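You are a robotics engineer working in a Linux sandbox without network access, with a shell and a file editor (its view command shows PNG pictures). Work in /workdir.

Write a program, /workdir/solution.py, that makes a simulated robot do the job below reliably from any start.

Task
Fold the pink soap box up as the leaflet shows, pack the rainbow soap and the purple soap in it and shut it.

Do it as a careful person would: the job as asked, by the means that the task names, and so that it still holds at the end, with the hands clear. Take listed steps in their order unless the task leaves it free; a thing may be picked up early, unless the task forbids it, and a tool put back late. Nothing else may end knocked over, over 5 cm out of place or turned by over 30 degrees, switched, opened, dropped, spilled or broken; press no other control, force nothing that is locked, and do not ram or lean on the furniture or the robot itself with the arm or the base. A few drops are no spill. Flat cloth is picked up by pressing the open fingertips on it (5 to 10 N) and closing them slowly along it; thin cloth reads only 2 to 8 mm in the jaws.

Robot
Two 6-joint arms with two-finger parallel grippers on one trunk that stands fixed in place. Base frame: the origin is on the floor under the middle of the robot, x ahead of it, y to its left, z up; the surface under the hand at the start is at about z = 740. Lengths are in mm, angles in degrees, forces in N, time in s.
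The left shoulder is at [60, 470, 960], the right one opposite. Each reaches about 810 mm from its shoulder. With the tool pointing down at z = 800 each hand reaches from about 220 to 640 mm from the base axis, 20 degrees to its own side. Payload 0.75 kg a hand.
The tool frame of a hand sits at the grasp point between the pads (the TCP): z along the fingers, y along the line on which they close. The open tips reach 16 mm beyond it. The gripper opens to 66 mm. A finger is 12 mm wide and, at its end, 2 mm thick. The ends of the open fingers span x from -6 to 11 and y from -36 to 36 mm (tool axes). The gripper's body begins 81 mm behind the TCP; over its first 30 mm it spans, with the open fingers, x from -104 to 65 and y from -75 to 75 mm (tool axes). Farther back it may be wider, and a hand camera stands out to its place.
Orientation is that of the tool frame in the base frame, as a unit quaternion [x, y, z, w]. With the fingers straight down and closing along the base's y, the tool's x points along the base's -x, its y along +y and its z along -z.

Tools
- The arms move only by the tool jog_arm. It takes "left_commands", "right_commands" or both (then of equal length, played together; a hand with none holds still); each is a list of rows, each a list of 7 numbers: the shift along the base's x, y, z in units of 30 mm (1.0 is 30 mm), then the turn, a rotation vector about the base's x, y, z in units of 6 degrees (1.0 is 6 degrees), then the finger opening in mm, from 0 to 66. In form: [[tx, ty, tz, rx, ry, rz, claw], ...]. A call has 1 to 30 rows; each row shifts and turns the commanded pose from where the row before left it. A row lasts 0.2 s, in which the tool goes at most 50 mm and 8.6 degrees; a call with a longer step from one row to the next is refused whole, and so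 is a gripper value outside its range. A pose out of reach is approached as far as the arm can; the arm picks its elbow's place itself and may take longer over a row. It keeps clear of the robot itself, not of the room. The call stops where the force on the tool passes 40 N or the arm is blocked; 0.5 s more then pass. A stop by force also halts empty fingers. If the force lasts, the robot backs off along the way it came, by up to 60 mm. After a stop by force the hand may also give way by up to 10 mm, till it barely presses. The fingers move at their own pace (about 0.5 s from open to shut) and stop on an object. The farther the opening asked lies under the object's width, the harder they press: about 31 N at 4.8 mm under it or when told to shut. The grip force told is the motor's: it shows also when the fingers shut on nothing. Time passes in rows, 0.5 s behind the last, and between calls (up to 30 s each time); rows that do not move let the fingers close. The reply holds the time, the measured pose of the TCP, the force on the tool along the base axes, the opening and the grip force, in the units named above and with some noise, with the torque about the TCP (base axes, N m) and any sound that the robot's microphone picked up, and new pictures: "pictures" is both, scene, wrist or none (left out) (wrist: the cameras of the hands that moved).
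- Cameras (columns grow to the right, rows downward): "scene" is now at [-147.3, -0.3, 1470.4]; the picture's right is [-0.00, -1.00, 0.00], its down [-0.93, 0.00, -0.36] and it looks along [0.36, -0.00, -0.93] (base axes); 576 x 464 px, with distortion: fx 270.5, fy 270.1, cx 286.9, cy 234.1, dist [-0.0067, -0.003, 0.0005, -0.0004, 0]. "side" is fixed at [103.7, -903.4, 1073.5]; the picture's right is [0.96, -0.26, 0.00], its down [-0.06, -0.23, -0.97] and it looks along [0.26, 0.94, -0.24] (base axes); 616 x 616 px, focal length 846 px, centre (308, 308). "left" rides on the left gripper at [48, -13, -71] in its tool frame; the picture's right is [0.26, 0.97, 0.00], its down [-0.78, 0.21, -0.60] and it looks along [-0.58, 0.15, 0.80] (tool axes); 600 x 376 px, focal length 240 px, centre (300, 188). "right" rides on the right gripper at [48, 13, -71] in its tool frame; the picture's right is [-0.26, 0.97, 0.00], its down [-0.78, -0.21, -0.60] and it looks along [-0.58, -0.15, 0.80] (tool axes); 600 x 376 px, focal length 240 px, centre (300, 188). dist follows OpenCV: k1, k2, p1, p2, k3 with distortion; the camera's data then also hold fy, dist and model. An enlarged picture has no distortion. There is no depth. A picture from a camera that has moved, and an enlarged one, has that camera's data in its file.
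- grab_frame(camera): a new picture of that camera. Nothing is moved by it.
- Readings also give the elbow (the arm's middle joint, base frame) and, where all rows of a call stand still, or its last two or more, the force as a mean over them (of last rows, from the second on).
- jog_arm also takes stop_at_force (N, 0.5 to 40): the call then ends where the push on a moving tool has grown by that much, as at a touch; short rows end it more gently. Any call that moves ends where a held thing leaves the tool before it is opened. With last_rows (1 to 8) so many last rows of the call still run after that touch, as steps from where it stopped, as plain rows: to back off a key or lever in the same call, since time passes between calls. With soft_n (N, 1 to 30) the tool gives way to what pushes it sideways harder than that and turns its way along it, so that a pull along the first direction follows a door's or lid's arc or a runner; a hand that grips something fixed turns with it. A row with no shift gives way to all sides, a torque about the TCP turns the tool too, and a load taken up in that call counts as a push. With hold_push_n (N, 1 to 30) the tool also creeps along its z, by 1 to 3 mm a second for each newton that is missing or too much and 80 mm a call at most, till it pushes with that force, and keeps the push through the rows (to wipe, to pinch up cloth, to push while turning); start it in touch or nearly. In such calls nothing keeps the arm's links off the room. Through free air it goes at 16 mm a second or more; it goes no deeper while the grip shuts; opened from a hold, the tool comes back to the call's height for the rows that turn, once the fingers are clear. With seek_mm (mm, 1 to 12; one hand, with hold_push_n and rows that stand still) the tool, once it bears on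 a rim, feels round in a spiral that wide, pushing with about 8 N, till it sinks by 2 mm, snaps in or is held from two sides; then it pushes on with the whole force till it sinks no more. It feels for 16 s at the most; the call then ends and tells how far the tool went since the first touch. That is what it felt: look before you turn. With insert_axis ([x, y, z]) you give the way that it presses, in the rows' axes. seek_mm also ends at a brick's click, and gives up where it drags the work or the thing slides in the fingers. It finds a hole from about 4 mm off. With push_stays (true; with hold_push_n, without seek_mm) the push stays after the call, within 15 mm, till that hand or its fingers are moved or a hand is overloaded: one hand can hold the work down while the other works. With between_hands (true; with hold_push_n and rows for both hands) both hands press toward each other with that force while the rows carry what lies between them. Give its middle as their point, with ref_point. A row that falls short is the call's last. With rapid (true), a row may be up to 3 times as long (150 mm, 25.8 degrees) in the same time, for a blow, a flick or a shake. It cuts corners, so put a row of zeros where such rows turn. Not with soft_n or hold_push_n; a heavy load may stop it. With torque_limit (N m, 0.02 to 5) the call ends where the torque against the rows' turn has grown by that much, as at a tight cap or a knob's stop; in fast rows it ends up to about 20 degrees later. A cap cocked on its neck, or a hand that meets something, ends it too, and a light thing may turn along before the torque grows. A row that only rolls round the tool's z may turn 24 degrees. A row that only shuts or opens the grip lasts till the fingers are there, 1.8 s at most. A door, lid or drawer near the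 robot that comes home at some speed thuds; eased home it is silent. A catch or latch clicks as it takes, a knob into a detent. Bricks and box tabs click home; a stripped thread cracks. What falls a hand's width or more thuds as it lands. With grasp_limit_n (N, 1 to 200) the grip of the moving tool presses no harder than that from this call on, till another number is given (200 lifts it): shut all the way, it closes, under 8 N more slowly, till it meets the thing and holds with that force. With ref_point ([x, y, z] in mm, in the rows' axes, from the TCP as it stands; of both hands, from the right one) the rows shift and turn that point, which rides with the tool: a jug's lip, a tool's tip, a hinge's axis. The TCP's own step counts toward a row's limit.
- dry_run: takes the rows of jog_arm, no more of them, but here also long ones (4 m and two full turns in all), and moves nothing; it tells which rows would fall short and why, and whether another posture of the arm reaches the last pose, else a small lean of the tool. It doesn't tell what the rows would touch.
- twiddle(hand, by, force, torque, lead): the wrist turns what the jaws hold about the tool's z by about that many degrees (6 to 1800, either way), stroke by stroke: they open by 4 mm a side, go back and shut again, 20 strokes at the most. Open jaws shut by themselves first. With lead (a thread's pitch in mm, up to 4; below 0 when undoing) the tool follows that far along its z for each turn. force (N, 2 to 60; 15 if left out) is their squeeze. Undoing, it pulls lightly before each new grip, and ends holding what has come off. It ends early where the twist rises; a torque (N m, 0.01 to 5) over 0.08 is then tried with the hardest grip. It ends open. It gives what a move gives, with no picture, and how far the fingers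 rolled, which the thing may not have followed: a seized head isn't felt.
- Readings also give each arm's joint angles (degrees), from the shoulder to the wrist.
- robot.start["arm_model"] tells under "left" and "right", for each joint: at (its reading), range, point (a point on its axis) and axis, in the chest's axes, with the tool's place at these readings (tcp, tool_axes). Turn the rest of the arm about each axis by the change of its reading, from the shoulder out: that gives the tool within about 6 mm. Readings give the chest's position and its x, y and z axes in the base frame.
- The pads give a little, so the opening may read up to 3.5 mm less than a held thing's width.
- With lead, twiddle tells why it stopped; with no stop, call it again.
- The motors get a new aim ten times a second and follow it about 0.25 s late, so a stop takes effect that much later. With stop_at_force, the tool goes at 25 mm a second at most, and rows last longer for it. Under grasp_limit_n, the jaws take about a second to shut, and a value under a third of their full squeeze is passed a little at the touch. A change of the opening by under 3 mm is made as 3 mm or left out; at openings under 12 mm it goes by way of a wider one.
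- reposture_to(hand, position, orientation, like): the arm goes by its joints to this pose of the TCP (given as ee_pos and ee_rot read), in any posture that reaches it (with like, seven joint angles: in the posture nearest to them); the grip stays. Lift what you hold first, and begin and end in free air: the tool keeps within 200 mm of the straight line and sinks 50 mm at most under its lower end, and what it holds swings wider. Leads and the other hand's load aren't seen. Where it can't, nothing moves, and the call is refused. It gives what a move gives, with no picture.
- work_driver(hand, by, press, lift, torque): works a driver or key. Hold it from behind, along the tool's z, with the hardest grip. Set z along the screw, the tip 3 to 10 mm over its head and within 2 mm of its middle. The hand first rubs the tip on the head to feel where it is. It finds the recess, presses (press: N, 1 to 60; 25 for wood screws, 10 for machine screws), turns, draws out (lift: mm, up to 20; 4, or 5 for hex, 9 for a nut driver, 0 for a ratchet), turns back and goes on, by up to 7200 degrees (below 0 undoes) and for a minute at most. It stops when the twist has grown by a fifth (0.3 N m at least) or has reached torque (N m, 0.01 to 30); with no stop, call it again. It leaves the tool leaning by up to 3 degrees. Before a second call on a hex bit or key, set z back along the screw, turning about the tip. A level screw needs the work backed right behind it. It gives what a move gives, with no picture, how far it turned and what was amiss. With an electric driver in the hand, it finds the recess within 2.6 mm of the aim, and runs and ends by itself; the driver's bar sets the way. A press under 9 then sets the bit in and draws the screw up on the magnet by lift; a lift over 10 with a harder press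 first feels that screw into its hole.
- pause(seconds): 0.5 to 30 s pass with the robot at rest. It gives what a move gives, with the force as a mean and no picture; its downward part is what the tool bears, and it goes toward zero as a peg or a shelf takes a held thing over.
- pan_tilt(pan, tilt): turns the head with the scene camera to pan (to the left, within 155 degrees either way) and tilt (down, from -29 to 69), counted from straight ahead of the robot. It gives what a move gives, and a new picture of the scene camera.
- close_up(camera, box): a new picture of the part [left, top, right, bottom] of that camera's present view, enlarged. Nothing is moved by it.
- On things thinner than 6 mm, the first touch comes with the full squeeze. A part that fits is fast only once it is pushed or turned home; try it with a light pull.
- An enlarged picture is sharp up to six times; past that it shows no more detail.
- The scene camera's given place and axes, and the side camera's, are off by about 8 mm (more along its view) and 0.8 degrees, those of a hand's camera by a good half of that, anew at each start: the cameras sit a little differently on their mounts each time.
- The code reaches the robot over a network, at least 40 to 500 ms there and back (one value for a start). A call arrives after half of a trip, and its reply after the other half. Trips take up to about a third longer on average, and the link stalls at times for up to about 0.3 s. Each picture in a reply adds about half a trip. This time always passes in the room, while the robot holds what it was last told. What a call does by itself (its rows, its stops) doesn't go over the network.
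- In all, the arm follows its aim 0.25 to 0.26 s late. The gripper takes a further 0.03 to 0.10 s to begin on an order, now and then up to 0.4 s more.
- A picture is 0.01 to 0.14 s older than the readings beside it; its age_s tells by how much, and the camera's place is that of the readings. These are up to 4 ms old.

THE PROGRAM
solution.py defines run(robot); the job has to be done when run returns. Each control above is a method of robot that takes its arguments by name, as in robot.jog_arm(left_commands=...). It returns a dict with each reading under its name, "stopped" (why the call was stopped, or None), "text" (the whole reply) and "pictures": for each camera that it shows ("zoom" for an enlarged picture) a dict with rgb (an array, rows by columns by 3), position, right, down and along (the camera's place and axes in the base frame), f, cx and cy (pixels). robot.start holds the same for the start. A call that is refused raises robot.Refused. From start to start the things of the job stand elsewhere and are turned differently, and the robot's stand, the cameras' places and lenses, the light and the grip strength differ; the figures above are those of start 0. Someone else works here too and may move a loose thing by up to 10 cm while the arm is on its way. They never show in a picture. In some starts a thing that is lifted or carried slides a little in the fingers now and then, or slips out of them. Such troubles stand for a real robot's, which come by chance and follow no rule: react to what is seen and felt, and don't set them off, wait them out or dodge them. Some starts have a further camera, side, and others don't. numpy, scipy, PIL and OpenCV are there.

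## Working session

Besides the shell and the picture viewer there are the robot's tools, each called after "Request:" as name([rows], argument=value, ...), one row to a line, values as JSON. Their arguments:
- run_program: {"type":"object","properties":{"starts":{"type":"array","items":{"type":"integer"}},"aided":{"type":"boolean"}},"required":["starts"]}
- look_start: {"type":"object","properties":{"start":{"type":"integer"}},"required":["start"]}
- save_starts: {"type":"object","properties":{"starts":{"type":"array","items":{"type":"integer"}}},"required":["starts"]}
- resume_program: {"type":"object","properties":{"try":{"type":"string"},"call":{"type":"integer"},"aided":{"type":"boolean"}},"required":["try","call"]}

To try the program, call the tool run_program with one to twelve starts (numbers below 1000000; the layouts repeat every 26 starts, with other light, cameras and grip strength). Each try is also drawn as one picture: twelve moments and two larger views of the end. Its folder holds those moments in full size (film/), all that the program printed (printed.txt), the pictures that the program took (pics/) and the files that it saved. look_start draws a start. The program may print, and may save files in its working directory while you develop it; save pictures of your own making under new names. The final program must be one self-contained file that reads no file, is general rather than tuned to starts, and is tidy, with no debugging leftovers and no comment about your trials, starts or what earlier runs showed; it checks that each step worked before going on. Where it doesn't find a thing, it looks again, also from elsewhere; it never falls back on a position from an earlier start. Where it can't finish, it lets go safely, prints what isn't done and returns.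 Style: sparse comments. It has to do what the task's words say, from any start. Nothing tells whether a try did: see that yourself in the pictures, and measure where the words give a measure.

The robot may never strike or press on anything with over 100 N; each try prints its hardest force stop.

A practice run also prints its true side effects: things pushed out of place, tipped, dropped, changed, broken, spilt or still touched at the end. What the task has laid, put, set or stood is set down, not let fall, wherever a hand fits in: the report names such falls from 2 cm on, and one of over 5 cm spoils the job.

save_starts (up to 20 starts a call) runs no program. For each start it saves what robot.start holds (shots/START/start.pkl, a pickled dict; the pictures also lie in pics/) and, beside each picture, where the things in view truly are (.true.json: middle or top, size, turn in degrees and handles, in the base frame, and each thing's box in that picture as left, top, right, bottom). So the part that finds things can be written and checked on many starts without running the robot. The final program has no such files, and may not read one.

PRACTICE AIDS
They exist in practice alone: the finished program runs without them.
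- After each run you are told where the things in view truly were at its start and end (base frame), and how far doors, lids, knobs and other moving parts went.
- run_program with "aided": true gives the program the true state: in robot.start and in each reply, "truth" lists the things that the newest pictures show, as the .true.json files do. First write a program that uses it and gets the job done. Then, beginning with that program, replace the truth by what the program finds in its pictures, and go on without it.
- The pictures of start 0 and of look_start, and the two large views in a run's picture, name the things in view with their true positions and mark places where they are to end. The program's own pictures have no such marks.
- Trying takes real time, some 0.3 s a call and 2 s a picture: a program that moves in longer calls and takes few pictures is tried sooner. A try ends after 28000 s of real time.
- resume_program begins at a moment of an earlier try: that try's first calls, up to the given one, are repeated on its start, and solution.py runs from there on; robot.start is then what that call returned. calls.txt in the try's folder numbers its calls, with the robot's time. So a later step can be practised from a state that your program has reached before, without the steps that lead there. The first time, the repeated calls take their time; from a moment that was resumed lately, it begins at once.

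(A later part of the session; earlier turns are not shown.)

```bash
cd /workdir && cat src/f_job.py
```

```text
ROLLS = (90, -90)
SOAP_PLACES = {"rainbow soap": -35, "purple soap": 35}
SOAP_GRIPS = list(product((0, 14, 27), (0, 180)))
# Front wall: way of one finger that curls it over (outward, up, lean), then of both fingers that take it between them.
CURL = [(50, 42, 12), (38, 53, 14), (24, 61, 17), (9, 66, 20), (-6, 66, 20), (-18, 62, 20), (-24, 55, 18), (-24, 49, 16),
        (-17, 45, 14), (-10, 41, 14)]
ROLL_IN = [((60, 62), (32, 80)), ((57, 37), (29, 57)), ((42, 36), (14, 57)), ((28, 34), (0, 57)), ((17, 32), (-11, 56)),
           ((7, 30), (-20, 53)), ((4, 26), (-24, 46)), ((3, 23), (-24, 38)), ((3, 20), (-23, 30)), ((2, 17), (-21, 23)),
           ((2, 12), (-20, 16)), ((2, 9), (-19, 11))]
# Lid flap: outer finger, inner finger, force.
LEVER = [(38, 3, -18, 28, 0, 0), (14, 3, -42, 28, -3, 0), (14, 7, -42, 18, -8, -1), (15, 12, -40, 8, -8, -5),
         (13, 14, -38, 3, -8, -14), (6, 18, -38, 3, -6, -18)]
# Lid: back wall's angle, lid's angle, how far below its edge the fingers bear, their lean.
LIFT_LID = [(4, 5, 10, 36), (14, 10, 12, 38), (30, 14, 15, 38), (50, 16, 22, 40), (70, 16, 28, 40), (88, 18, 32, 40), (88, 28, 34, 40)]
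TIP_LID = [(88, 28, 34, 40), (88, 45, 36, 42), (86, 60, 38, 45), (84, 73, 40, 45)]
SINK_LID = [(84, 73, 40, 45), (84, 78, 40, 45), (85, 82, 40, 45), (86, 85, 40, 45)]


def ear_grip(name, angle, flip, rise=0):
    panel = PANELS[name]
    up, out = PANELS[panel.parent].out, panel.out
    axes = turn(cross(out, up), 15) @ np.c_[-flip * out, flip * cross(up, out), -up]
    return panel_frames(ORIGIN, {name: angle, panel.parent: 83})[name] * Pose(panel.crease + 33 * out + (2.5 + rise) * up, axes)


def soap_grip(lean, roll):
    return Pose((0, 0, -12), aim(0, lean, roll))


def soap_place(x, yaw):
    return Pose((x, 3, CARD + SOAP[2]), turn(UP, yaw))


def behind_lid(box):
    return Crease(box, "back wall", 180, 0, lean=36)


def on_lid(box, wall, lid, below, lean):
    """Where the hand bears on the lid from behind, and the direction into the lid."""
    crease, both = behind_lid(box), wall + lid
    along, outside = vec(cosd(both), sind(both)), vec(sind(both), -cosd(both))
    edge = vec(0, CARD / 2) + 36.1 * vec(cosd(wall), sind(wall)) + 94 * along + CARD / 2 * outside
    across, flank = vec(cosd(lean), -sind(lean)), vec(sind(lean - 22), cosd(lean - 22))
    end = edge - below * flank + 5 * across if flank @ outside < 0 else edge - below * along + 5 * across * np.sign(across @ outside)
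    return crease.pose(*end, lean), crease.vector(*-outside)


ON_SOAPS = Pose((0, -8, CARD + SOAP[2] + 2.5), aim(90, 32, 180))


def at_front(y, z, lean, roll):
    return Pose((0, y, z), aim(90, lean, roll))


class Job:
    def __init__(self, robot):
        self.robot, self.rig = robot, Rig(robot)
        self.planner = Planner(self.rig)
        self.box, self.angles, self.soaps, self.packed = flat_pose(350, 100, 0), {}, {}, set()
        self.scene_error, self.held_at, self.done = np.zeros(3), None, []

    # Looking

    def survey(self):
        view = self.rig.overview()
        view.pose.p -= self.scene_error
        rough = find_box(view, self.angles, self.box.p[:2])
        box = fit_box(view, rough, self.angles, vec(10, 10, 1, 0.1, 0.1, 5), reaches=(8, 5, 3))[0]
        self.box = flat_pose(*box.p[:2], box.yaw)
        for name in SOAP_PLACES:
            self.soaps[name] = find_soap(view, name, Pose((400, -50, TABLE + 27)), 450) or self.soaps.get(name)
        loose = [soap for name, soap in self.soaps.items() if soap and name not in self.packed]
        on_table = self.rig.room.on_table if self.done else self.box(card_points({}))
        self.rig.room = Room(view, self.box, self.angles, loose, on_table)
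        TRUTH("survey", None, self.box)  #DEV

    def prepare(self):
        self.scene_error = np.zeros(3)
        self.survey()
        before = self.box
        calibrated = calibrate(self.rig, before)
        self.scene_error = before.p - calibrated.p
        self.survey()
        if np.abs(calibrated.to(self.box) * (1, 1, 1, 0, 0, 100)).max() > 6:
            raise Failed("the blank moved while it was measured")
        self.box = calibrated

    def sight(self, arm, expected):
        view = self.rig.look(arm)
        found = track_box(view, self.box, {**self.angles, **expected}, expected)
        box, angles = found or (self.box, {**self.angles, **expected}); LOG("locate", arm.name, FITS[-2:], self.box.to(box)[:3], {n: angles[n] for n in expected}); TRUTH("", None, box); KEEP(view, box, angles)  #DEV
        return found and (flat_pose(*found[0].p[:2], found[0].yaw), {name: max(0, found[1][name]) for name in expected})

    def locate(self, arm, **expected):
        """Corrects the box's pose by the hand's camera, and measures the creases that are named with a guess."""
        found, here = self.sight(arm, expected), arm.target
        if found is None:
            self.rig.move(arm, here.shifted(0, 0, 55))
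            found = self.sight(arm, expected)
            self.rig.move(arm, here)
        if found is None:
            raise Failed("the box isn't where it was expected")
        self.box, angles = found
        self.angles.update(angles)

    # Holding and moving the box

    def hold(self, arm, hold):
        if self.held_at is None:
            self.rig.travel(arm, self.box * hold.shifted(0, 0, 70), claw=40)
            seen = self.sight(arm, {})
            pose = (seen[0] if seen and np.linalg.norm(seen[0].p - self.box.p) < 14 else self.box) * hold
        elif np.allclose(self.held_at.p, hold.p):
            return
        else:
            pose = arm.target.shifted(self.box.R @ (hold.p - self.held_at.p))
            self.let_go(arm, 20)
        self.rig.move(arm, pose.shifted(0, 0, 15), speed=15, claw=0, free=True)
        self.held_at = hold
        self.rig.press(arm, pose, 31)

    def let_go(self, arm, rise=70):
        pose, self.held_at = arm.target, None
        self.rig.send({arm: arm.stay(3, load=NO_FORCE) + arm.rows([pose.shifted(0, 0, 8), pose.shifted(0, 0, rise)], 20)})

    def set_to(self, arm, hover, opening, hold, *creases):
        """Brings the worker over its work and the helper down on the box. Measures creases that were begun before."""
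        self.rig.travel(arm, self.box * hover, claw=opening)
        if self.held_at is None:
            self.locate(arm, **{name: self.angles[name] for name in creases if name in self.angles})
        self.hold(self.rig.other(arm), hold)
        self.locate(arm)

    def drag(self, handle, path):
        rig, arms = self.rig, handle.arms
        if len(arms) == 1:
            rig.park(rig.other(arms[0]))
        for arm, pose in zip(arms, handle.poses(self.box, 65)):
            rig.travel(arm, pose, claw=30)
        self.locate(arms[0])
        if np.linalg.norm(self.box.p - path[0].p) > 25:
            return
        rig.move_together(arms, [handle.poses(self.box, 10)], 15)
        rig.move_together(arms, [handle.poses(self.box)], 3, DRAG_FORCE)
        rig.move_together(arms, [handle.poses(box) for box in path[1:]], 10)
        LOG("dragged", [arm.pose.p - arm.target.p for arm in arms])  #DEV
        rig.move_together(arms, [handle.poses(path[-1], height) for height in (4, 65)], 15, NO_FORCE)
        self.survey()

    def carry(self, grip, path):
        rig, arm = self.rig, grip.arm
        rig.park(rig.other(arm))
        above = grip.pose.shifted(0, 0, 30) * Pose((0, 0, -35))
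        rig.travel(arm, self.box * above, claw=30)
        self.locate(arm)
        if np.linalg.norm(self.box.p - path[0].p) > 25:
            return
        start = self.box * grip.pose
        rig.send({arm: arm.rows([start * Pose((0, 0, -24))], 15) + arm.rows([start], 6) + arm.stay(4, claw=0)})
        LOG("carry", arm.width)  #DEV
        if arm.width < 0.9:
            raise Failed("the hand missed the wall")
        rig.move(arm, *[box * grip.pose for box in path[1:]], speed=12)
        self.box = path[-1]
        rig.send({arm: arm.stay(2, claw=30) + arm.rows([self.box * grip.pose * Pose((0, 0, -24)), self.box * above], 15)})
        self.locate(arm)

    # Folding

    def pry(self, arm, crease, push, radius, angle):
        """Lifts a flat panel by friction on its cut edge and keeps it up until the crease has taken a set."""
        rig, holder, length, low = self.rig, self.rig.other(arm), crease.length, 2 * sind(crease.lean)
        height, holding_down = radius * sind(angle), holder.load
        rig.move(arm, crease.pose(length + 5, 9), speed=12, claw=crease.opening, free=True)
        rig.move(arm, crease.pose(length + 3.5, low), speed=3, load=-4 * UP)
        rows = arm.rows([crease.pose(length, low)], 1.5, load=crease.vector(-4, -4))
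        rows += arm.stay(4, load=crease.vector(-push, -3))
        rig.send({arm: rows, holder: holder.stay(len(rows), load=holding_down + crease.vector(0.5 * push, 0))})
        LOG("pressed", crease.place(arm) - (length, 0)); TRUTH("", arm.name)  #DEV
        for z in np.arange(0.25, 2.3, 0.15) * height:
            a = np.degrees(np.arcsin(min(z, crease.place(arm)[1] + 5, height) / radius))
            force = crease.vector(-push * cosd(a) - 3 * sind(a), 3 * cosd(a) - push * sind(a))
            rig.move(arm, crease.pose(length - radius * (1 - cosd(a)), low + z), load=force)
            if crease.place(arm)[1] > 0.92 * height:
                break
        self.robot.pause(seconds=2)
        LOG("pried", crease.place(arm) - (length, 0), height); TRUTH("", arm.name)  #DEV
        rows = arm.rows([crease.pose(length + 2, 0.6 * height)], 3, load=NO_FORCE)
        rig.send({arm: rows + arm.rows([crease.pose(length + 9, 8)], 6), holder: holder.stay(3, load=holding_down)})

    def overfold(self, arm, crease, angle, seconds):
        """Gets under a panel that stands a little open, and folds it far over for a while."""
        rig, length, radius = self.rig, crease.length, 0.67 * crease.length
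        rig.move(arm, crease.pose(length + 8, 8), speed=12, claw=crease.opening)
        rig.move(arm, crease.pose(length + 4, 0), speed=6, load=-2 * UP)
        rows = []
        for a in np.r_[12:90:7, 90:angle:8, angle]:
            z = np.clip(length * sind(a) - 5 - 0.1 * a, 0, radius) if a < 90 else CARD / 2 * (1 - cosd(a)) + radius * sind(a)
            load = 4 * crease.vector(-sind(max(a, 90)), cosd(max(a, 90)))
            rows += arm.rows([crease.pose(crease.touching(a, z), z)], 6, load=load)
        rig.send({arm: rows})
        self.robot.pause(seconds=seconds)
        LOG("over", crease.place(arm) - (crease.touching(a, z), z)); TRUTH("", arm.name)  #DEV
        rig.move(arm, crease.pose(-0.3 * length, length), crease.pose(0, length + 20), crease.pose(-15, length + 35),
                 speed=10, load=NO_FORCE)

    def fold_part(self, name, opening, spots):
        ways = {}
        for roll in ROLLS:
            wide, crease = Crease(ORIGIN, name, roll, 40), Crease(ORIGIN, name, roll, opening)
            length = crease.length
            ways[roll] = [(wide.pose(length + 12, 60), 40, NO_FORCE), (wide.pose(length + 5, 0), 40, wide.vector(-15, 0)),
                          (wide.pose(length - 6, 20), 40, wide.vector(-15, -3)), (crease.pose(0, 22), opening, crease.vector(-10, 0)),
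                          (crease.pose(-17, 15), opening, NO_FORCE), (crease.pose(-15, length + 35), opening, NO_FORCE)]
        return Part(ways, spots)

    def fold_up(self, arm, name, roll, hold, opening, angle, seconds, enough):
        length = PANELS[name].length
        for attempt in range(4):
            self.set_to(arm, Crease(ORIGIN, name, roll, 40).pose(length + 12, 60), 40, hold, name)
            if self.angles.setdefault(name, 0) < 35:
                self.pry(arm, Crease(self.box, name, roll, 40), 16, length, 35 if length > 30 else 45)
            self.overfold(arm, Crease(self.box, name, roll, opening), angle + 3 * attempt, seconds)
            self.locate(arm, **{name: 0.58 * angle})
            if self.angles[name] >= enough - attempt:
                return
        raise Failed(f"the {name} doesn't stay up")

    def fold_ear(self, arm, name, flip):
        """Takes the ear by its faces and turns it about its crease, which also keeps the side upright."""
        rig = self.rig
        at = lambda angle, rise=0: self.box * ear_grip(name, angle, flip, rise)
        rig.travel(arm, at(self.angles.get(name, 0), 50), claw=26)
        self.locate(arm, **{name: self.angles[name]} if name in self.angles else {})
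        start = self.angles.setdefault(name, 0)
        rig.send({arm: arm.rows([at(start, 50), at(start, 25)], 15) + arm.rows([at(start)], 6) + arm.stay(4, claw=0)})
        LOG("ear", arm.width)  #DEV
        if arm.width < 0.9:
            raise Failed(f"the hand missed the {name}")
        rig.move(arm, *[at(angle) for angle in np.linspace(start, 146, 12)[1:]], speed=9)
        LOG("turned", arm.width); TRUTH("", arm.name)  #DEV
        if arm.width < 0.9:
            raise Slipped(f"the {name} slipped from the fingers")
        self.robot.pause(seconds=7)
        rows = arm.rows([at(angle) for angle in np.linspace(146, 90, 5)[1:]], 9) + arm.stay(2, claw=20)
        rig.send({arm: rows + arm.rows([at(90, 50)], 12)})
        self.angles[name] = 86

    def side_stage(self, hand):
        name, ears = f"{hand} side", [f"{hand} {end} ear" for end in ("front", "back")]
        spots = list(product(-PANELS[name].out[0] * vec(28, 18, 38), (0, -24, 24)))
        twists = [Part({flip: [(ear_grip(ear, angle, flip, rise), 26, NO_FORCE)
                               for angle, rise in ((0, 50), (0, 0), (35, 0), (70, 0), (110, 0), (146, 0), (90, 50))]
                        for flip in (1, -1)}, spots) for ear in ears]

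        def perform(arm, ways):
            if not any(ear in self.angles for ear in ears):
                self.fold_up(arm, name, *ways[0], 26, 137, 7, 76)
            for ear, (flip, hold) in zip(ears, ways[1:]):
                if self.angles.get(ear, 0) < 75:
                    self.hold(self.rig.other(arm), hold)
                    self.fold_ear(arm, ear, flip)

        return Stage(name, [self.fold_part(name, 26, spots), *twists], {name: 79, **dict.fromkeys(ears, 86)}, perform)

    def wing_stage(self, hand):
        name = f"{hand} lid wing"
        spots = list(product(-PANELS[name].out[0] * vec(30, 20, 40), (135, 108, 168)))

        def perform(arm, ways):
            self.fold_up(arm, name, *ways[0], 22, 166, 4, 87)

        return Stage(name, [self.fold_part(name, 22, spots)], {name: 96}, perform)

    def front_stage(self):
        front = lambda box, roll: Crease(box, "front wall", roll, 30, length=76.3)
        curls, rolls = {}, {}
        for roll in ROLLS:
            crease = front(ORIGIN, roll)
            curls[roll] = [(crease.pose(70, 70), 30, NO_FORCE), (crease.pose(85, 0), 30, crease.vector(-10, 0)),
                           *[(crease.pose(*place), 30, crease.vector(-6, 0)) for place in CURL[::2]]]
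            rolls[roll] = [(*crease.straddle(*places), crease.vector(-6, 0)) for places in ROLL_IN[::2]]
< truncated lines 285-312 >
...CURL
            for a in (4, 8, 12, 18, 24, 30):
                z = max(76 * sind(a) - 5 - 0.15 * a, 0)
                rows += arm.rows([crease.pose(crease.touching(a, z) - 1.5 - a / 30, z)], 5, load=crease.vector(-3, 1))
            rig.send({arm: rows})
            TRUTH("raised", arm.name)  #DEV
        for place in way:
            rig.servo(arm, crease.pose(*place), 14, tolerance=3, tries=2)
            if place[0] < 0: LOG(place, crease.place(arm)); TRUTH("", arm.name)  #DEV
        self.robot.pause(seconds=3)
        rig.move(arm, crease.pose(-8, 58, 20), crease.pose(6, 80, 20), crease.pose(40, 88, 20), speed=10, load=NO_FORCE)
        self.angles["inner wall"] = 6
        self.locate(arm, **{"front wall": 52, "wall top": 55}, **{name: self.angles[name] for name in ("left side", "right side")})

    def roll_in(self, arm, crease):
        """Takes the curled wall between the fingers, draws it down into the box and squeezes till the tabs click."""
        rig = self.rig
        pose, opening = crease.straddle(*ROLL_IN[0])
        rig.travel(arm, pose, claw=opening)
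        for places in ROLL_IN[1:]:
            pose, opening = crease.straddle(*places)
            miss = rig.servo(arm, pose, 12, opening, 2, 3)
            LOG(places, crease.out @ (arm.pose.p - pose.p), arm.pose.p[2] - pose.p[2], arm.width - opening, rig.servoed); TRUTH("", arm.name)  #DEV
            if miss > 11:
                raise Failed("the front wall jams")
        clicks = 0
        for middle, lean, opening in [(-9, 0, 24), (-7, 0, 0), (-5, 15, 0), (-4, 0, 0), (-5, 15, 0), (-4, -6, 0)] * 3:
            pose = Pose(crease.origin + crease.vector(middle, 9), crease.leaning(lean))
            with suppress(Slipped):
                clicks += rig.send({arm: arm.rows([pose], 3, opening, -14 * UP) + arm.stay(2)})["text"].count("click")
            LOG("rock", middle, lean, arm.pose.p[2] - TABLE, arm.width, clicks); TRUTH("", arm.name)  #DEV
            if clicks >= 2:
                break
        upright = Pose(crease.origin + crease.vector(-4, 9), crease.leaning(0))
        rig.send({arm: arm.rows([upright], 6, load=NO_FORCE) + arm.stay(3, claw=30) + arm.rows([upright.shifted(0, 0, 70)], 15)})
        if clicks < 2:
            raise Failed("the tabs didn't click")

    def flap_stage(self):
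        lid = lambda box, roll: Crease(box, "back wall", roll, 40, length=156.6)
        flap = lambda box, roll: Crease(box, "lid flap", roll, 40)
        ways = {}
        for roll in ROLLS:
            crease = lid(ORIGIN, roll)
            ways[roll] = [(crease.pose(168, 70), 40, NO_FORCE), (crease.pose(165, 0), 40, crease.vector(-9, 0)),
                          (crease.pose(112, 96), 40, crease.vector(-8, -5)),
                          *[(*flap(ORIGIN, roll).straddle(step[:2], step[2:4]), crease.vector(*step[4:])) for step in LEVER[1::2]]]

        def perform(arm, chosen):
            (roll, hold), = chosen
            self.set_to(arm, ways[roll][0][0], 40, hold, "lid flap")
            reach = 4.0
            for _ in range(4):
                if self.angles.setdefault("lid flap", 0) < 25:
                    self.pry(arm, lid(self.box, roll), 9, 125, 50)
                self.lever_flap(arm, flap(self.box, roll), reach)
                self.angles.update({"back wall": 6, "lid": 8})
                self.locate(arm, **{"lid flap": 58})
                if self.angles["lid flap"] > 54:
                    return
                reach -= min(5, (60 - self.angles["lid flap"]) / 2)
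            raise Failed("the lid flap doesn't stay up")

        return Stage("lid flap", [Part(ways, product((0, -22, 22), (15, 5, 25)))], {"lid flap": 60}, perform)

    def lever_flap(self, arm, crease, reach):
        """One finger presses the lid down while the other bends the flap up behind it."""
        rig, again = self.rig, self.angles["lid flap"] >= 25
        steps = np.array([(26, 45, -36, 45, 0, 0), (24, 14, -38, 10, 0, 0), *LEVER[-2:]] if again else LEVER, float)
        steps = np.r_[steps, [(reach, 20, -38, 3, -4, -18)]]
        pose, opening = crease.straddle(steps[0, :2], steps[0, 2:4])
        rig.move(arm, pose, speed=8, claw=opening)
        for a, b in zip(steps, steps[1:]):
            rows = []
            for step in np.linspace(a, b, int(np.abs(a - b)[:4].max() / 4) + 2)[1:]:
                pose, opening = crease.straddle(step[:2], step[2:4])
                rows += arm.rows([pose], 10, claw=opening, load=crease.vector(*step[4:]))
            with suppress(Slipped):
                rig.send({arm: rows})
            LOG("lever", b[:4], crease.out @ (arm.pose.p - pose.p), arm.pose.p[2] - pose.p[2], arm.width - opening); TRUTH("", arm.name)  #DEV
        self.robot.pause(seconds=4)
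        rig.move(arm, arm.target.shifted(0, 0, 15), crease.pose(0, 70), speed=10, claw=40, load=NO_FORCE)

    # Packing and shutting

    def choose_grip(self, name):
        """The easiest arm and grip for a soap, with the hand's poses for taking and for laying it."""
        def effort(arm, pose):
            return self.planner.effort(arm, pose.p[None] + 40 * UP, pose.R[None], 66, NO_FORCE, 1.3)[0][0]

        options = []
        for arm, (lean, roll), half_turn, yaw in product(self.rig.arms, SOAP_GRIPS, (0, 180), (90, -90)):
            grip = Pose((0, 0, 0), turn(UP, half_turn)) * soap_grip(lean, roll)
            place = soap_place(SOAP_PLACES[name], yaw) * soap_grip(lean, roll)
            take, lay = self.soaps[name] * grip, self.box * place
            turning = np.linalg.norm(take.to(lay)[3:]) / 30
            options.append((effort(arm, take) + effort(arm, lay) + turning + lean / 500, arm, grip, place))
        cost, *choice = min(options, key=lambda option: option[0])
        if not np.isfinite(cost):
            raise Failed(f"the {name} is out of reach")
        return choice

    def pack(self, name):
        rig = self.rig
        if self.soaps[name] is None:
            raise Failed(f"the {name} isn't seen")
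        arm, grip, place = self.choose_grip(name)
        rig.park(rig.other(arm))
        for _ in range(3):
            rig.travel(arm, self.soaps[name] * grip.shifted(0, 0, 15) * Pose((0, 0, -60)), claw=66)
            before, found = self.soaps[name], find_soap(rig.look(arm), name, self.soaps[name], 110)
            if found is None:
                raise Failed(f"the {name} isn't where it was seen")
            if abs(wrap(found.yaw - before.yaw)) > 90:
                found = found * Pose((0, 0, 0), turn(UP, 180))
            self.soaps[name] = found
            if np.linalg.norm(found.p - before.p) < 20:
                break
        SOAPLOG(name, found)  #DEV
        take = self.soaps[name] * grip
        rig.move(arm, take.shifted(0, 0, 25), speed=15, free=True)
        rig.send({arm: arm.rows([take], 5) + arm.stay(4, claw=0)})
        LOG("soap grip", arm.width)  #DEV
        if not 45 < arm.width < 54:
            raise Failed(f"the hand missed the {name}")
        rig.move(arm, take.shifted(0, 0, 42), speed=15)
        rig.move(arm, *arm.route((self.box * place).shifted(0, 0, 48), np.zeros(3)), speed=25)
        in_hand = find_soap(rig.look(arm), name, arm.pose * grip.inv(), 20)
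        if in_hand is None or arm.width < 45:
            raise Slipped(f"the {name} slipped")
        LOG("in hand", (arm.pose * grip.inv()).to(in_hand)[:3]); SOAPLOG(name, in_hand)  #DEV
        lay = (self.box * place).shifted((arm.pose * grip.inv()).p - in_hand.p)
        rig.move(arm, lay.shifted(0, 0, 40), lay.shifted(0, 0, 8), speed=8)
        rig.move(arm, lay, speed=4, load=-3 * UP)
        rig.send({arm: arm.stay(2, claw=57, load=NO_FORCE) + arm.rows([lay.shifted(0, 0, 25), lay.shifted(0, 0, 25) * Pose((0, 0, -50))], 10)})
        found = find_soap(rig.look(arm), name, lay * grip.inv(), 30)
        self.soaps[name] = found or self.soaps[name]
        SOAPLOG(name, found)  #DEV
        corners = found and (self.box.inv() * found)(list(product((-32, 32), (-25, 25), [0])))
        if found is None or np.abs(corners[:, 0]).max() > 73 or np.abs(corners[:, 1] - 3).max() > 45:
            raise Failed(f"the {name} doesn't lie right in the box")
        self.packed.add(name)

    def push_lid(self, arm, box, steps, force, forward=0):
        rows = []
        for a, b in zip(steps, steps[1:]):
            for step in np.linspace(a, b, 4)[1:]:
                pose, inward = on_lid(box, *step)
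                rows += arm.rows([pose], 6, load=force * inward - box.R[:, 1] * (3 if b[0] < 35 else forward))
        self.rig.send({arm: rows})
        LOG("lid", steps[-1], box.R.T @ (arm.pose.p - pose.p)); TRUTH("", arm.name)  #DEV

    def shut(self, front, roll):
        """One hand pushes the lid over from behind; the other holds the box and tucks the flap in."""
        rig, back = self.rig, self.rig.other(front)
        rig.travel(back, behind_lid(self.box).pose(165, 70), claw=40)
        rig.travel(front, self.box * ON_SOAPS.shifted(0, 0, 60), claw=60)
        self.locate(front)
        box, rearward = self.box, self.box.R[:, 1]
        at = lambda y, z, lean: box * at_front(y, z, lean, roll)
        rig.move(front, box * ON_SOAPS.shifted(0, 0, 15), free=True)
        rig.send({front: front.rows([box * ON_SOAPS], 4) + front.stay(4, load=-18 * UP)})
        self.locate(back)
        lid, crease = self.box, behind_lid(self.box)
        rig.move(back, crease.pose(158, 14), free=True)
        rig.move(back, crease.pose(145, 5), crease.pose(131, 5), speed=4, load=crease.vector(-1, 0))
        self.push_lid(back, lid, LIFT_LID, 3)
        rig.send({front: front.stay(3, load=NO_FORCE) + front.rows([front.target.shifted(0, 0, 8), Pose(box((0, -60, 55)), front.target.R)], 8)})
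        rig.move(front, at(-72, 50, 28), at(-68, 25, 28), speed=10, claw=0, free=True)
        rig.move(front, at(-55, 25, 28), speed=4)
        self.push_lid(back, lid, TIP_LID, 6)
        rig.move(front, at(-62, 28, 26), at(-62, 44, 22), speed=5)
        for y, z, push, down in ((-54, 44, 2, 0), (-49, 41, 7, 3), (-44, 39, 10, 4), (-41, 38, 10, 4)):
            rows = front.rows([at(y, z, 22)], 3, load=push * rearward - down * UP)
            rig.send({front: rows, back: back.stay(len(rows), load=-(2 + 0.5 * push) * rearward - (6 + 0.3 * push) * UP)})
            LOG("tuck", box.inv()(front.pose.p)); TRUTH("", front.name)  #DEV
        self.push_lid(back, lid, SINK_LID, 14, 3)
        rows = front.rows([at(-48, 44, 24), at(-62, 50, 26), at(-64, 25, 28), at(-55, 25, 28)], 5, load=NO_FORCE)
        rig.send({front: rows, back: back.stay(3, load=-12 * UP)})
        self.push_lid(back, lid, [SINK_LID[-1], (89, 91, 40, 45)], 12)
        self.robot.pause(seconds=5)
        rig.move(front, at(-90, 40, 28), at(-110, 90, 28))
        rig.move(back, back.target.shifted(0, 0, 10), back.target.shifted(0, 0, 80), speed=8, load=NO_FORCE)
        self.angles.update({"back wall": 87, "lid": 95, "lid flap": 84})
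        self.robot.pause(seconds=5)
        rig.park(back)
        rig.travel(front, box * ON_SOAPS.shifted(0, -30, 110))
        self.locate(front, lid=95)

    def packing_stage(self):
        places = {(lean, roll, yaw): [(soap_place(x, yaw) * soap_grip(lean, roll), 57, NO_FORCE) for x in SOAP_PLACES.values()]
                  for (lean, roll), yaw in product(SOAP_GRIPS, (90, -90))}
        tucks = {roll: [(ON_SOAPS.shifted(0, 0, 60), 60, NO_FORCE), (ON_SOAPS, 60, -18 * UP), (at_front(-70, 25, 28, roll), 0, NO_FORCE),
                        (at_front(-41, 38, 22, roll), 0, vec(0, 10, -4))] for roll in ROLLS}
        pushes = [(behind_lid(ORIGIN).pose(*place), 40, NO_FORCE) for place in ((165, 70), (145, 5))]
        pushes += [(pose, 40, 8 * inward) for step in LIFT_LID[::2] + SINK_LID[::3] for pose, inward in [on_lid(ORIGIN, *step)]]
        nearer = "right" if sum(soap.p[1] - self.box.p[1] for soap in self.soaps.values() if soap) <= 0 else "left"

        def perform(arm, ways):
            for name in sorted(set(SOAP_PLACES) - self.packed):
                self.rig.travel(arm, self.box * ON_SOAPS.shifted(0, 0, 60), claw=66)
                self.locate(arm)
                self.pack(name)
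            CHECK("packed", self)  #DEV
            self.shut(arm, ways[1][0])

        return Stage("soaps and lid", [Part(places), Part(tucks), Part({0: pushes}, by_helper=True)], {}, perform, [nearer])

    # The whole

    def withdraw(self):
        """Lets go of whatever is held or pressed, and rises clear."""
        for arm in sorted(self.rig.arms, key=lambda arm: arm.load[2] < -10):
            arm.give_in()
            pose, opening = arm.pose, min(66, arm.width + 12) if arm.width > 0.9 else 0
            with suppress(Failed, self.robot.Refused):
                rows = arm.stay(3, claw=opening)
                if pose.p[2] < TABLE + 90:
                    rows += arm.rows([pose * Pose((0, 0, -15)), (pose * Pose((0, 0, -40))).shifted(0, 0, 40)], 10)
                self.rig.send({arm: rows})
        self.held_at = None

    def persist(self, action):
        for tries_left in range(3, -1, -1):
            try:
                if tries_left < 3:
                    self.survey()
                return action()
            except (Failed, self.robot.Refused) as trouble:
                LOG("TROUBLE", str(trouble)[:200]); TRUTH("", "left"); GIVE_UP()  #DEV
                self.withdraw()
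                if not tries_left:
                    raise Failed(str(trouble)) from None

    def advance(self, stages):
        """Slides the box to where one of the stages is easy, and does that one."""
        for slides in range(8):
            stage, choice, slide = self.planner.plan(stages, self.box, self.angles, 0.05 * slides)
            if choice:
                worker = choice[0]
                helper = self.rig.other(worker)
                self.rig.park(helper)
                stage.perform(*choice)
                self.rig.park(worker)
                if self.held_at:
                    self.let_go(helper)
                return stage
            LOG("slide", slide[0].label, [(*b.p[:2], b.yaw) for b in slide[1][::len(slide[1]) - 1]], len(slide[1]))  #DEV
            (self.carry if isinstance(slide[0], Grip) else self.drag)(*slide)
        raise Failed(f"the box can't be brought into place for the {stage.name}")

    def work(self):
        if not self.done:
            self.persist(self.prepare)
            self.done.append("measuring")
            CHECK("ready", self)  #DEV
        hands = "left", "right"
        for group in (lambda: map(self.side_stage, hands), lambda: [self.front_stage()], lambda: map(self.wing_stage, hands),
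                      lambda: [self.flap_stage()], lambda: [self.packing_stage()]):
            while stages := [stage for stage in group() if stage.name not in self.done]:
                self.done.append(self.persist(lambda: self.advance(stages)).name)
                CHECK(self.done[-1].replace(" ", "_"), self)  #DEV
```

```bash
cd /workdir && sed -n 270,320p src/f_job.py; cat src/b_card.py src/g_run.py
```

```text
        spots = list(product(-PANELS[name].out[0] * vec(30, 20, 40), (135, 108, 168)))

        def perform(arm, ways):
            self.fold_up(arm, name, *ways[0], 22, 166, 4, 87)

        return Stage(name, [self.fold_part(name, 22, spots)], {name: 96}, perform)

    def front_stage(self):
        front = lambda box, roll: Crease(box, "front wall", roll, 30, length=76.3)
        curls, rolls = {}, {}
        for roll in ROLLS:
            crease = front(ORIGIN, roll)
            curls[roll] = [(crease.pose(70, 70), 30, NO_FORCE), (crease.pose(85, 0), 30, crease.vector(-10, 0)),
                           *[(crease.pose(*place), 30, crease.vector(-6, 0)) for place in CURL[::2]]]
            rolls[roll] = [(*crease.straddle(*places), crease.vector(-6, 0)) for places in ROLL_IN[::2]]
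        result = {"front wall": 90, "wall top": 80, "inner wall": 99, "left side": 88.5, "right side": 88.5}

        def perform(arm, ways):
            (first_roll, first_hold), (second_roll, second_hold) = ways
            self.set_to(arm, curls[first_roll][0][0], 30, first_hold, "front wall", "wall top")
            self.angles = {"front wall": 0, "wall top": 0, **self.angles}
            for _ in range(3):
                if self.angles["front wall"] < 25 or self.angles["wall top"] < 40:
                    self.curl(arm, front(self.box, first_roll))
            if self.angles["front wall"] < 25:
                raise Failed("the front wall doesn't stay up")
            self.ways = arm.name, ways; CHECK("curled", self)  #DEV
            self.hold(self.rig.other(arm), second_hold)
            self.roll_in(arm, front(self.box, second_roll))
            self.angles.update(result)
            self.locate(arm)

        parts = Part(curls, product((0, -22, 22), (20, 30, 40))), Part(rolls, product((0, -22, 22), (68, 80)))
        return Stage("front wall", parts, result, perform)

    def curl(self, arm, crease):
        """Raises the front wall, then bends its top over and draws it back, so that the top crease takes a good set."""
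        rig, way = self.rig, [(42, 64, 20), *CURL[3:]]
        if self.angles["front wall"] < 25:
            if self.angles["front wall"] + self.angles["wall top"] < 20:
                self.pry(arm, crease, 10, 48, 47)
            rig.move(arm, crease.pose(82, 6), crease.pose(79, 0), speed=6, load=-2 * UP)
            rows, way = [], CURL
            for a in (4, 8, 12, 18, 24, 30):
                z = max(76 * sind(a) - 5 - 0.15 * a, 0)
                rows += arm.rows([crease.pose(crease.touching(a, z) - 1.5 - a / 30, z)], 5, load=crease.vector(-3, 1))
            rig.send({arm: rows})
            TRUTH("raised", arm.name)  #DEV
        for place in way:
            rig.servo(arm, crease.pose(*place), 14, tolerance=3, tries=2)
            if place[0] < 0: LOG(place, crease.place(arm)); TRUTH("", arm.name)  #DEV


# The blank in its own frame: x along the box, y toward the lid, origin under the middle of the floor.
CARD = 2.9
SOAP = vec(64, 50, 24)


def mirrored(*half):
    return list(half) + [(-x, y) for x, y in half[::-1]]


def traced(corners, spacing=4):
    return np.concatenate([np.linspace(a, b, int(np.linalg.norm(b - a) / spacing) + 2)[:-1]
                           for a, b in zip(corners, np.roll(corners, -1, 0))])


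class Panel:
    def __init__(self, parent, crease, outward, corners):
        self.parent, self.crease, self.out = parent, vec(*crease, CARD / 2), vec(*outward, 0)
        self.axis = cross(self.out, UP)
        self.corners = np.c_[corners, np.zeros(len(corners))]
        self.length = ((self.corners - self.crease) @ self.out).max()
        self.rim = traced(self.corners, 8)


def cut_blank():
    panels = {
        "floor": Panel(None, (0, 0), (0, 1), mirrored((86.5, 51.5), (86.5, -51.5))),
        "front wall": Panel("floor", (0, -51.5), (0, -1), mirrored((87, -51.5), (87, -88))),
        "wall top": Panel("front wall", (0, -88), (0, -1), mirrored((84, -88), (84, -94.5))),
        "inner wall": Panel("wall top", (0, -94.5), (0, -1), mirrored(
            (83.5, -94.5), (81.1, -127.8), (65.1, -127.8), (63.3, -130.4), (31.9, -130.4), (30.2, -127.8))),
        "back wall": Panel("floor", (0, 51.5), (0, 1), mirrored((86.5, 87.6), (86.5, 51.5))),
        "lid": Panel("back wall", (0, 87.6), (0, 1), mirrored((82.5, 180.5), (82.5, 87.6))),
        "lid flap": Panel("lid", (0, 180.5), (0, 1), mirrored((65.8, 208.1), (77.3, 180.5)))}
    for hand, s in (("left", -1), ("right", 1)):
        panels[f"{hand} side"] = Panel("floor", (86.5 * s, 0), (s, 0), vec(s, 1) * [
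            (86.5, 48.2), (122.7, 48.2), (122.7, -48.2), (86.5, -48.2)])
        panels[f"{hand} lid wing"] = Panel("lid", (82.3 * s, 140), (s, 0), vec(s, 1) * [
            (82.3, 173.5), (110.4, 163.1), (110.4, 124.6), (103.2, 110.4), (95.3, 100), (82.3, 93.6)])
        for end, t in (("front", -1), ("back", 1)):
            panels[f"{hand} {end} ear"] = Panel(f"{hand} side", (105 * s, 48.2 * t), (0, t), vec(s, t) * [
                (90.1, 48.2), (90.1, 92.6), (111, 92.6), (120.9, 73), (120.9, 48.2)])
    return panels


PANELS = cut_blank()


@lru_cache
def surfaces(name):
    """A panel's surfaces as outline, normal and kind."""
    corners = PANELS[name].corners
    joined = [panel for other, panel in PANELS.items() if panel.parent and name in (other, panel.parent)]
    found = [(corners, -UP, "pink"), (corners + CARD * UP, UP, "pink")]
    for a, b in zip(corners, np.roll(corners, -1, 0)):
        normal, strip = cross(unit(b - a), UP), np.array([a, b, b + CARD * UP, a + CARD * UP])
        bent = any(np.abs((strip - panel.crease) @ panel.out).max() < 1 for panel in joined)
        found.append((strip, normal * np.sign(normal @ (a - corners.mean(0))), "pink" if bent else "cut"))
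    if name == "floor":
        slot = np.c_[mirrored((18.2, -46), (18.2, -41.8)), np.full(4, CARD + 0.05)]
        found += [(slot + (x, 0, 0), UP, "slot") for x in (-47.5, 47.5)]
    return [(traced(outline), normal, kind) for outline, normal, kind in found]


def hangs_on(name, crease):
    return name is not None and (name == crease or hangs_on(PANELS[name].parent, crease))


def panel_frames(pose, angles):
    """For each panel, the pose that takes its place in the flat blank to where it is now."""
    frames = {"floor": pose}
    for name, panel in PANELS.items():
        if panel.parent:
            frames[name] = frames[panel.parent] * ORIGIN.swung(panel.crease, panel.axis, angles.get(name, 0))
    return frames


def card_points(angles):
    return np.concatenate([frame(PANELS[name].rim) for name, frame in panel_frames(ORIGIN, angles).items()])


class Crease:
    """Where to put one finger's end to fold a panel up from a flat one. Places are (outward, up) from the crease."""

    def __init__(self, box, name, roll, opening, along=0, lean=12, length=None):
        panel = PANELS[name]
        self.out, self.lean, self.opening = box.R @ panel.out, lean, opening
        self.origin = box((panel.crease + along * np.abs(panel.axis)) * (1, 1, 0))
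        self.length = length or panel.length
        self.R = aim(heading_of(-self.out), lean, roll)
        self.finger = vec(0, np.sign(self.R[:, 1] @ self.out) * opening / 2, 0)

    def vector(self, u, z):
        return u * self.out + z * UP

    def leaning(self, lean):
        return turn(cross(UP, self.out), lean - self.lean) @ self.R

    def pose(self, u, z, lean=None):
        return placed(self.origin + self.vector(u, z), self.R if lean is None else self.leaning(lean), self.finger)

    def straddle(self, outer, inner):
        """The hand's pose and opening that put its two finger ends at two places."""
        du, dz = np.subtract(outer, inner)
        middle = self.origin + self.vector(*np.add(outer, inner) / 2)
        return Pose(middle, self.leaning(heading_of((du, -dz)))), float(np.hypot(du, dz))

    def place(self, arm):
        d = arm.pose(self.finger) - self.origin
        return vec(d @ self.out, d[2])

    def touching(self, angle, z):
        """How far out the finger's end is, at height z, when the finger bears on the panel's outside."""
        half, s, c = CARD / 2, sind(angle), cosd(angle)
        below_edge = half + self.length * s - half * c - z
        on_edge = self.length * c + half * s - below_edge * np.tan(np.radians(self.lean + 4.5))
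        return max(on_edge, ((z - half) * c + half) / s)


def run(robot):
    job = Job(robot)
    try:
        job.work()
    except Failed as trouble:
        print(f"Not finished: {trouble}. Done so far: {', '.join(job.done) or 'nothing'}.")
    for arm in job.rig.arms:
        with suppress(Failed, robot.Refused):
            job.rig.park(arm)
```

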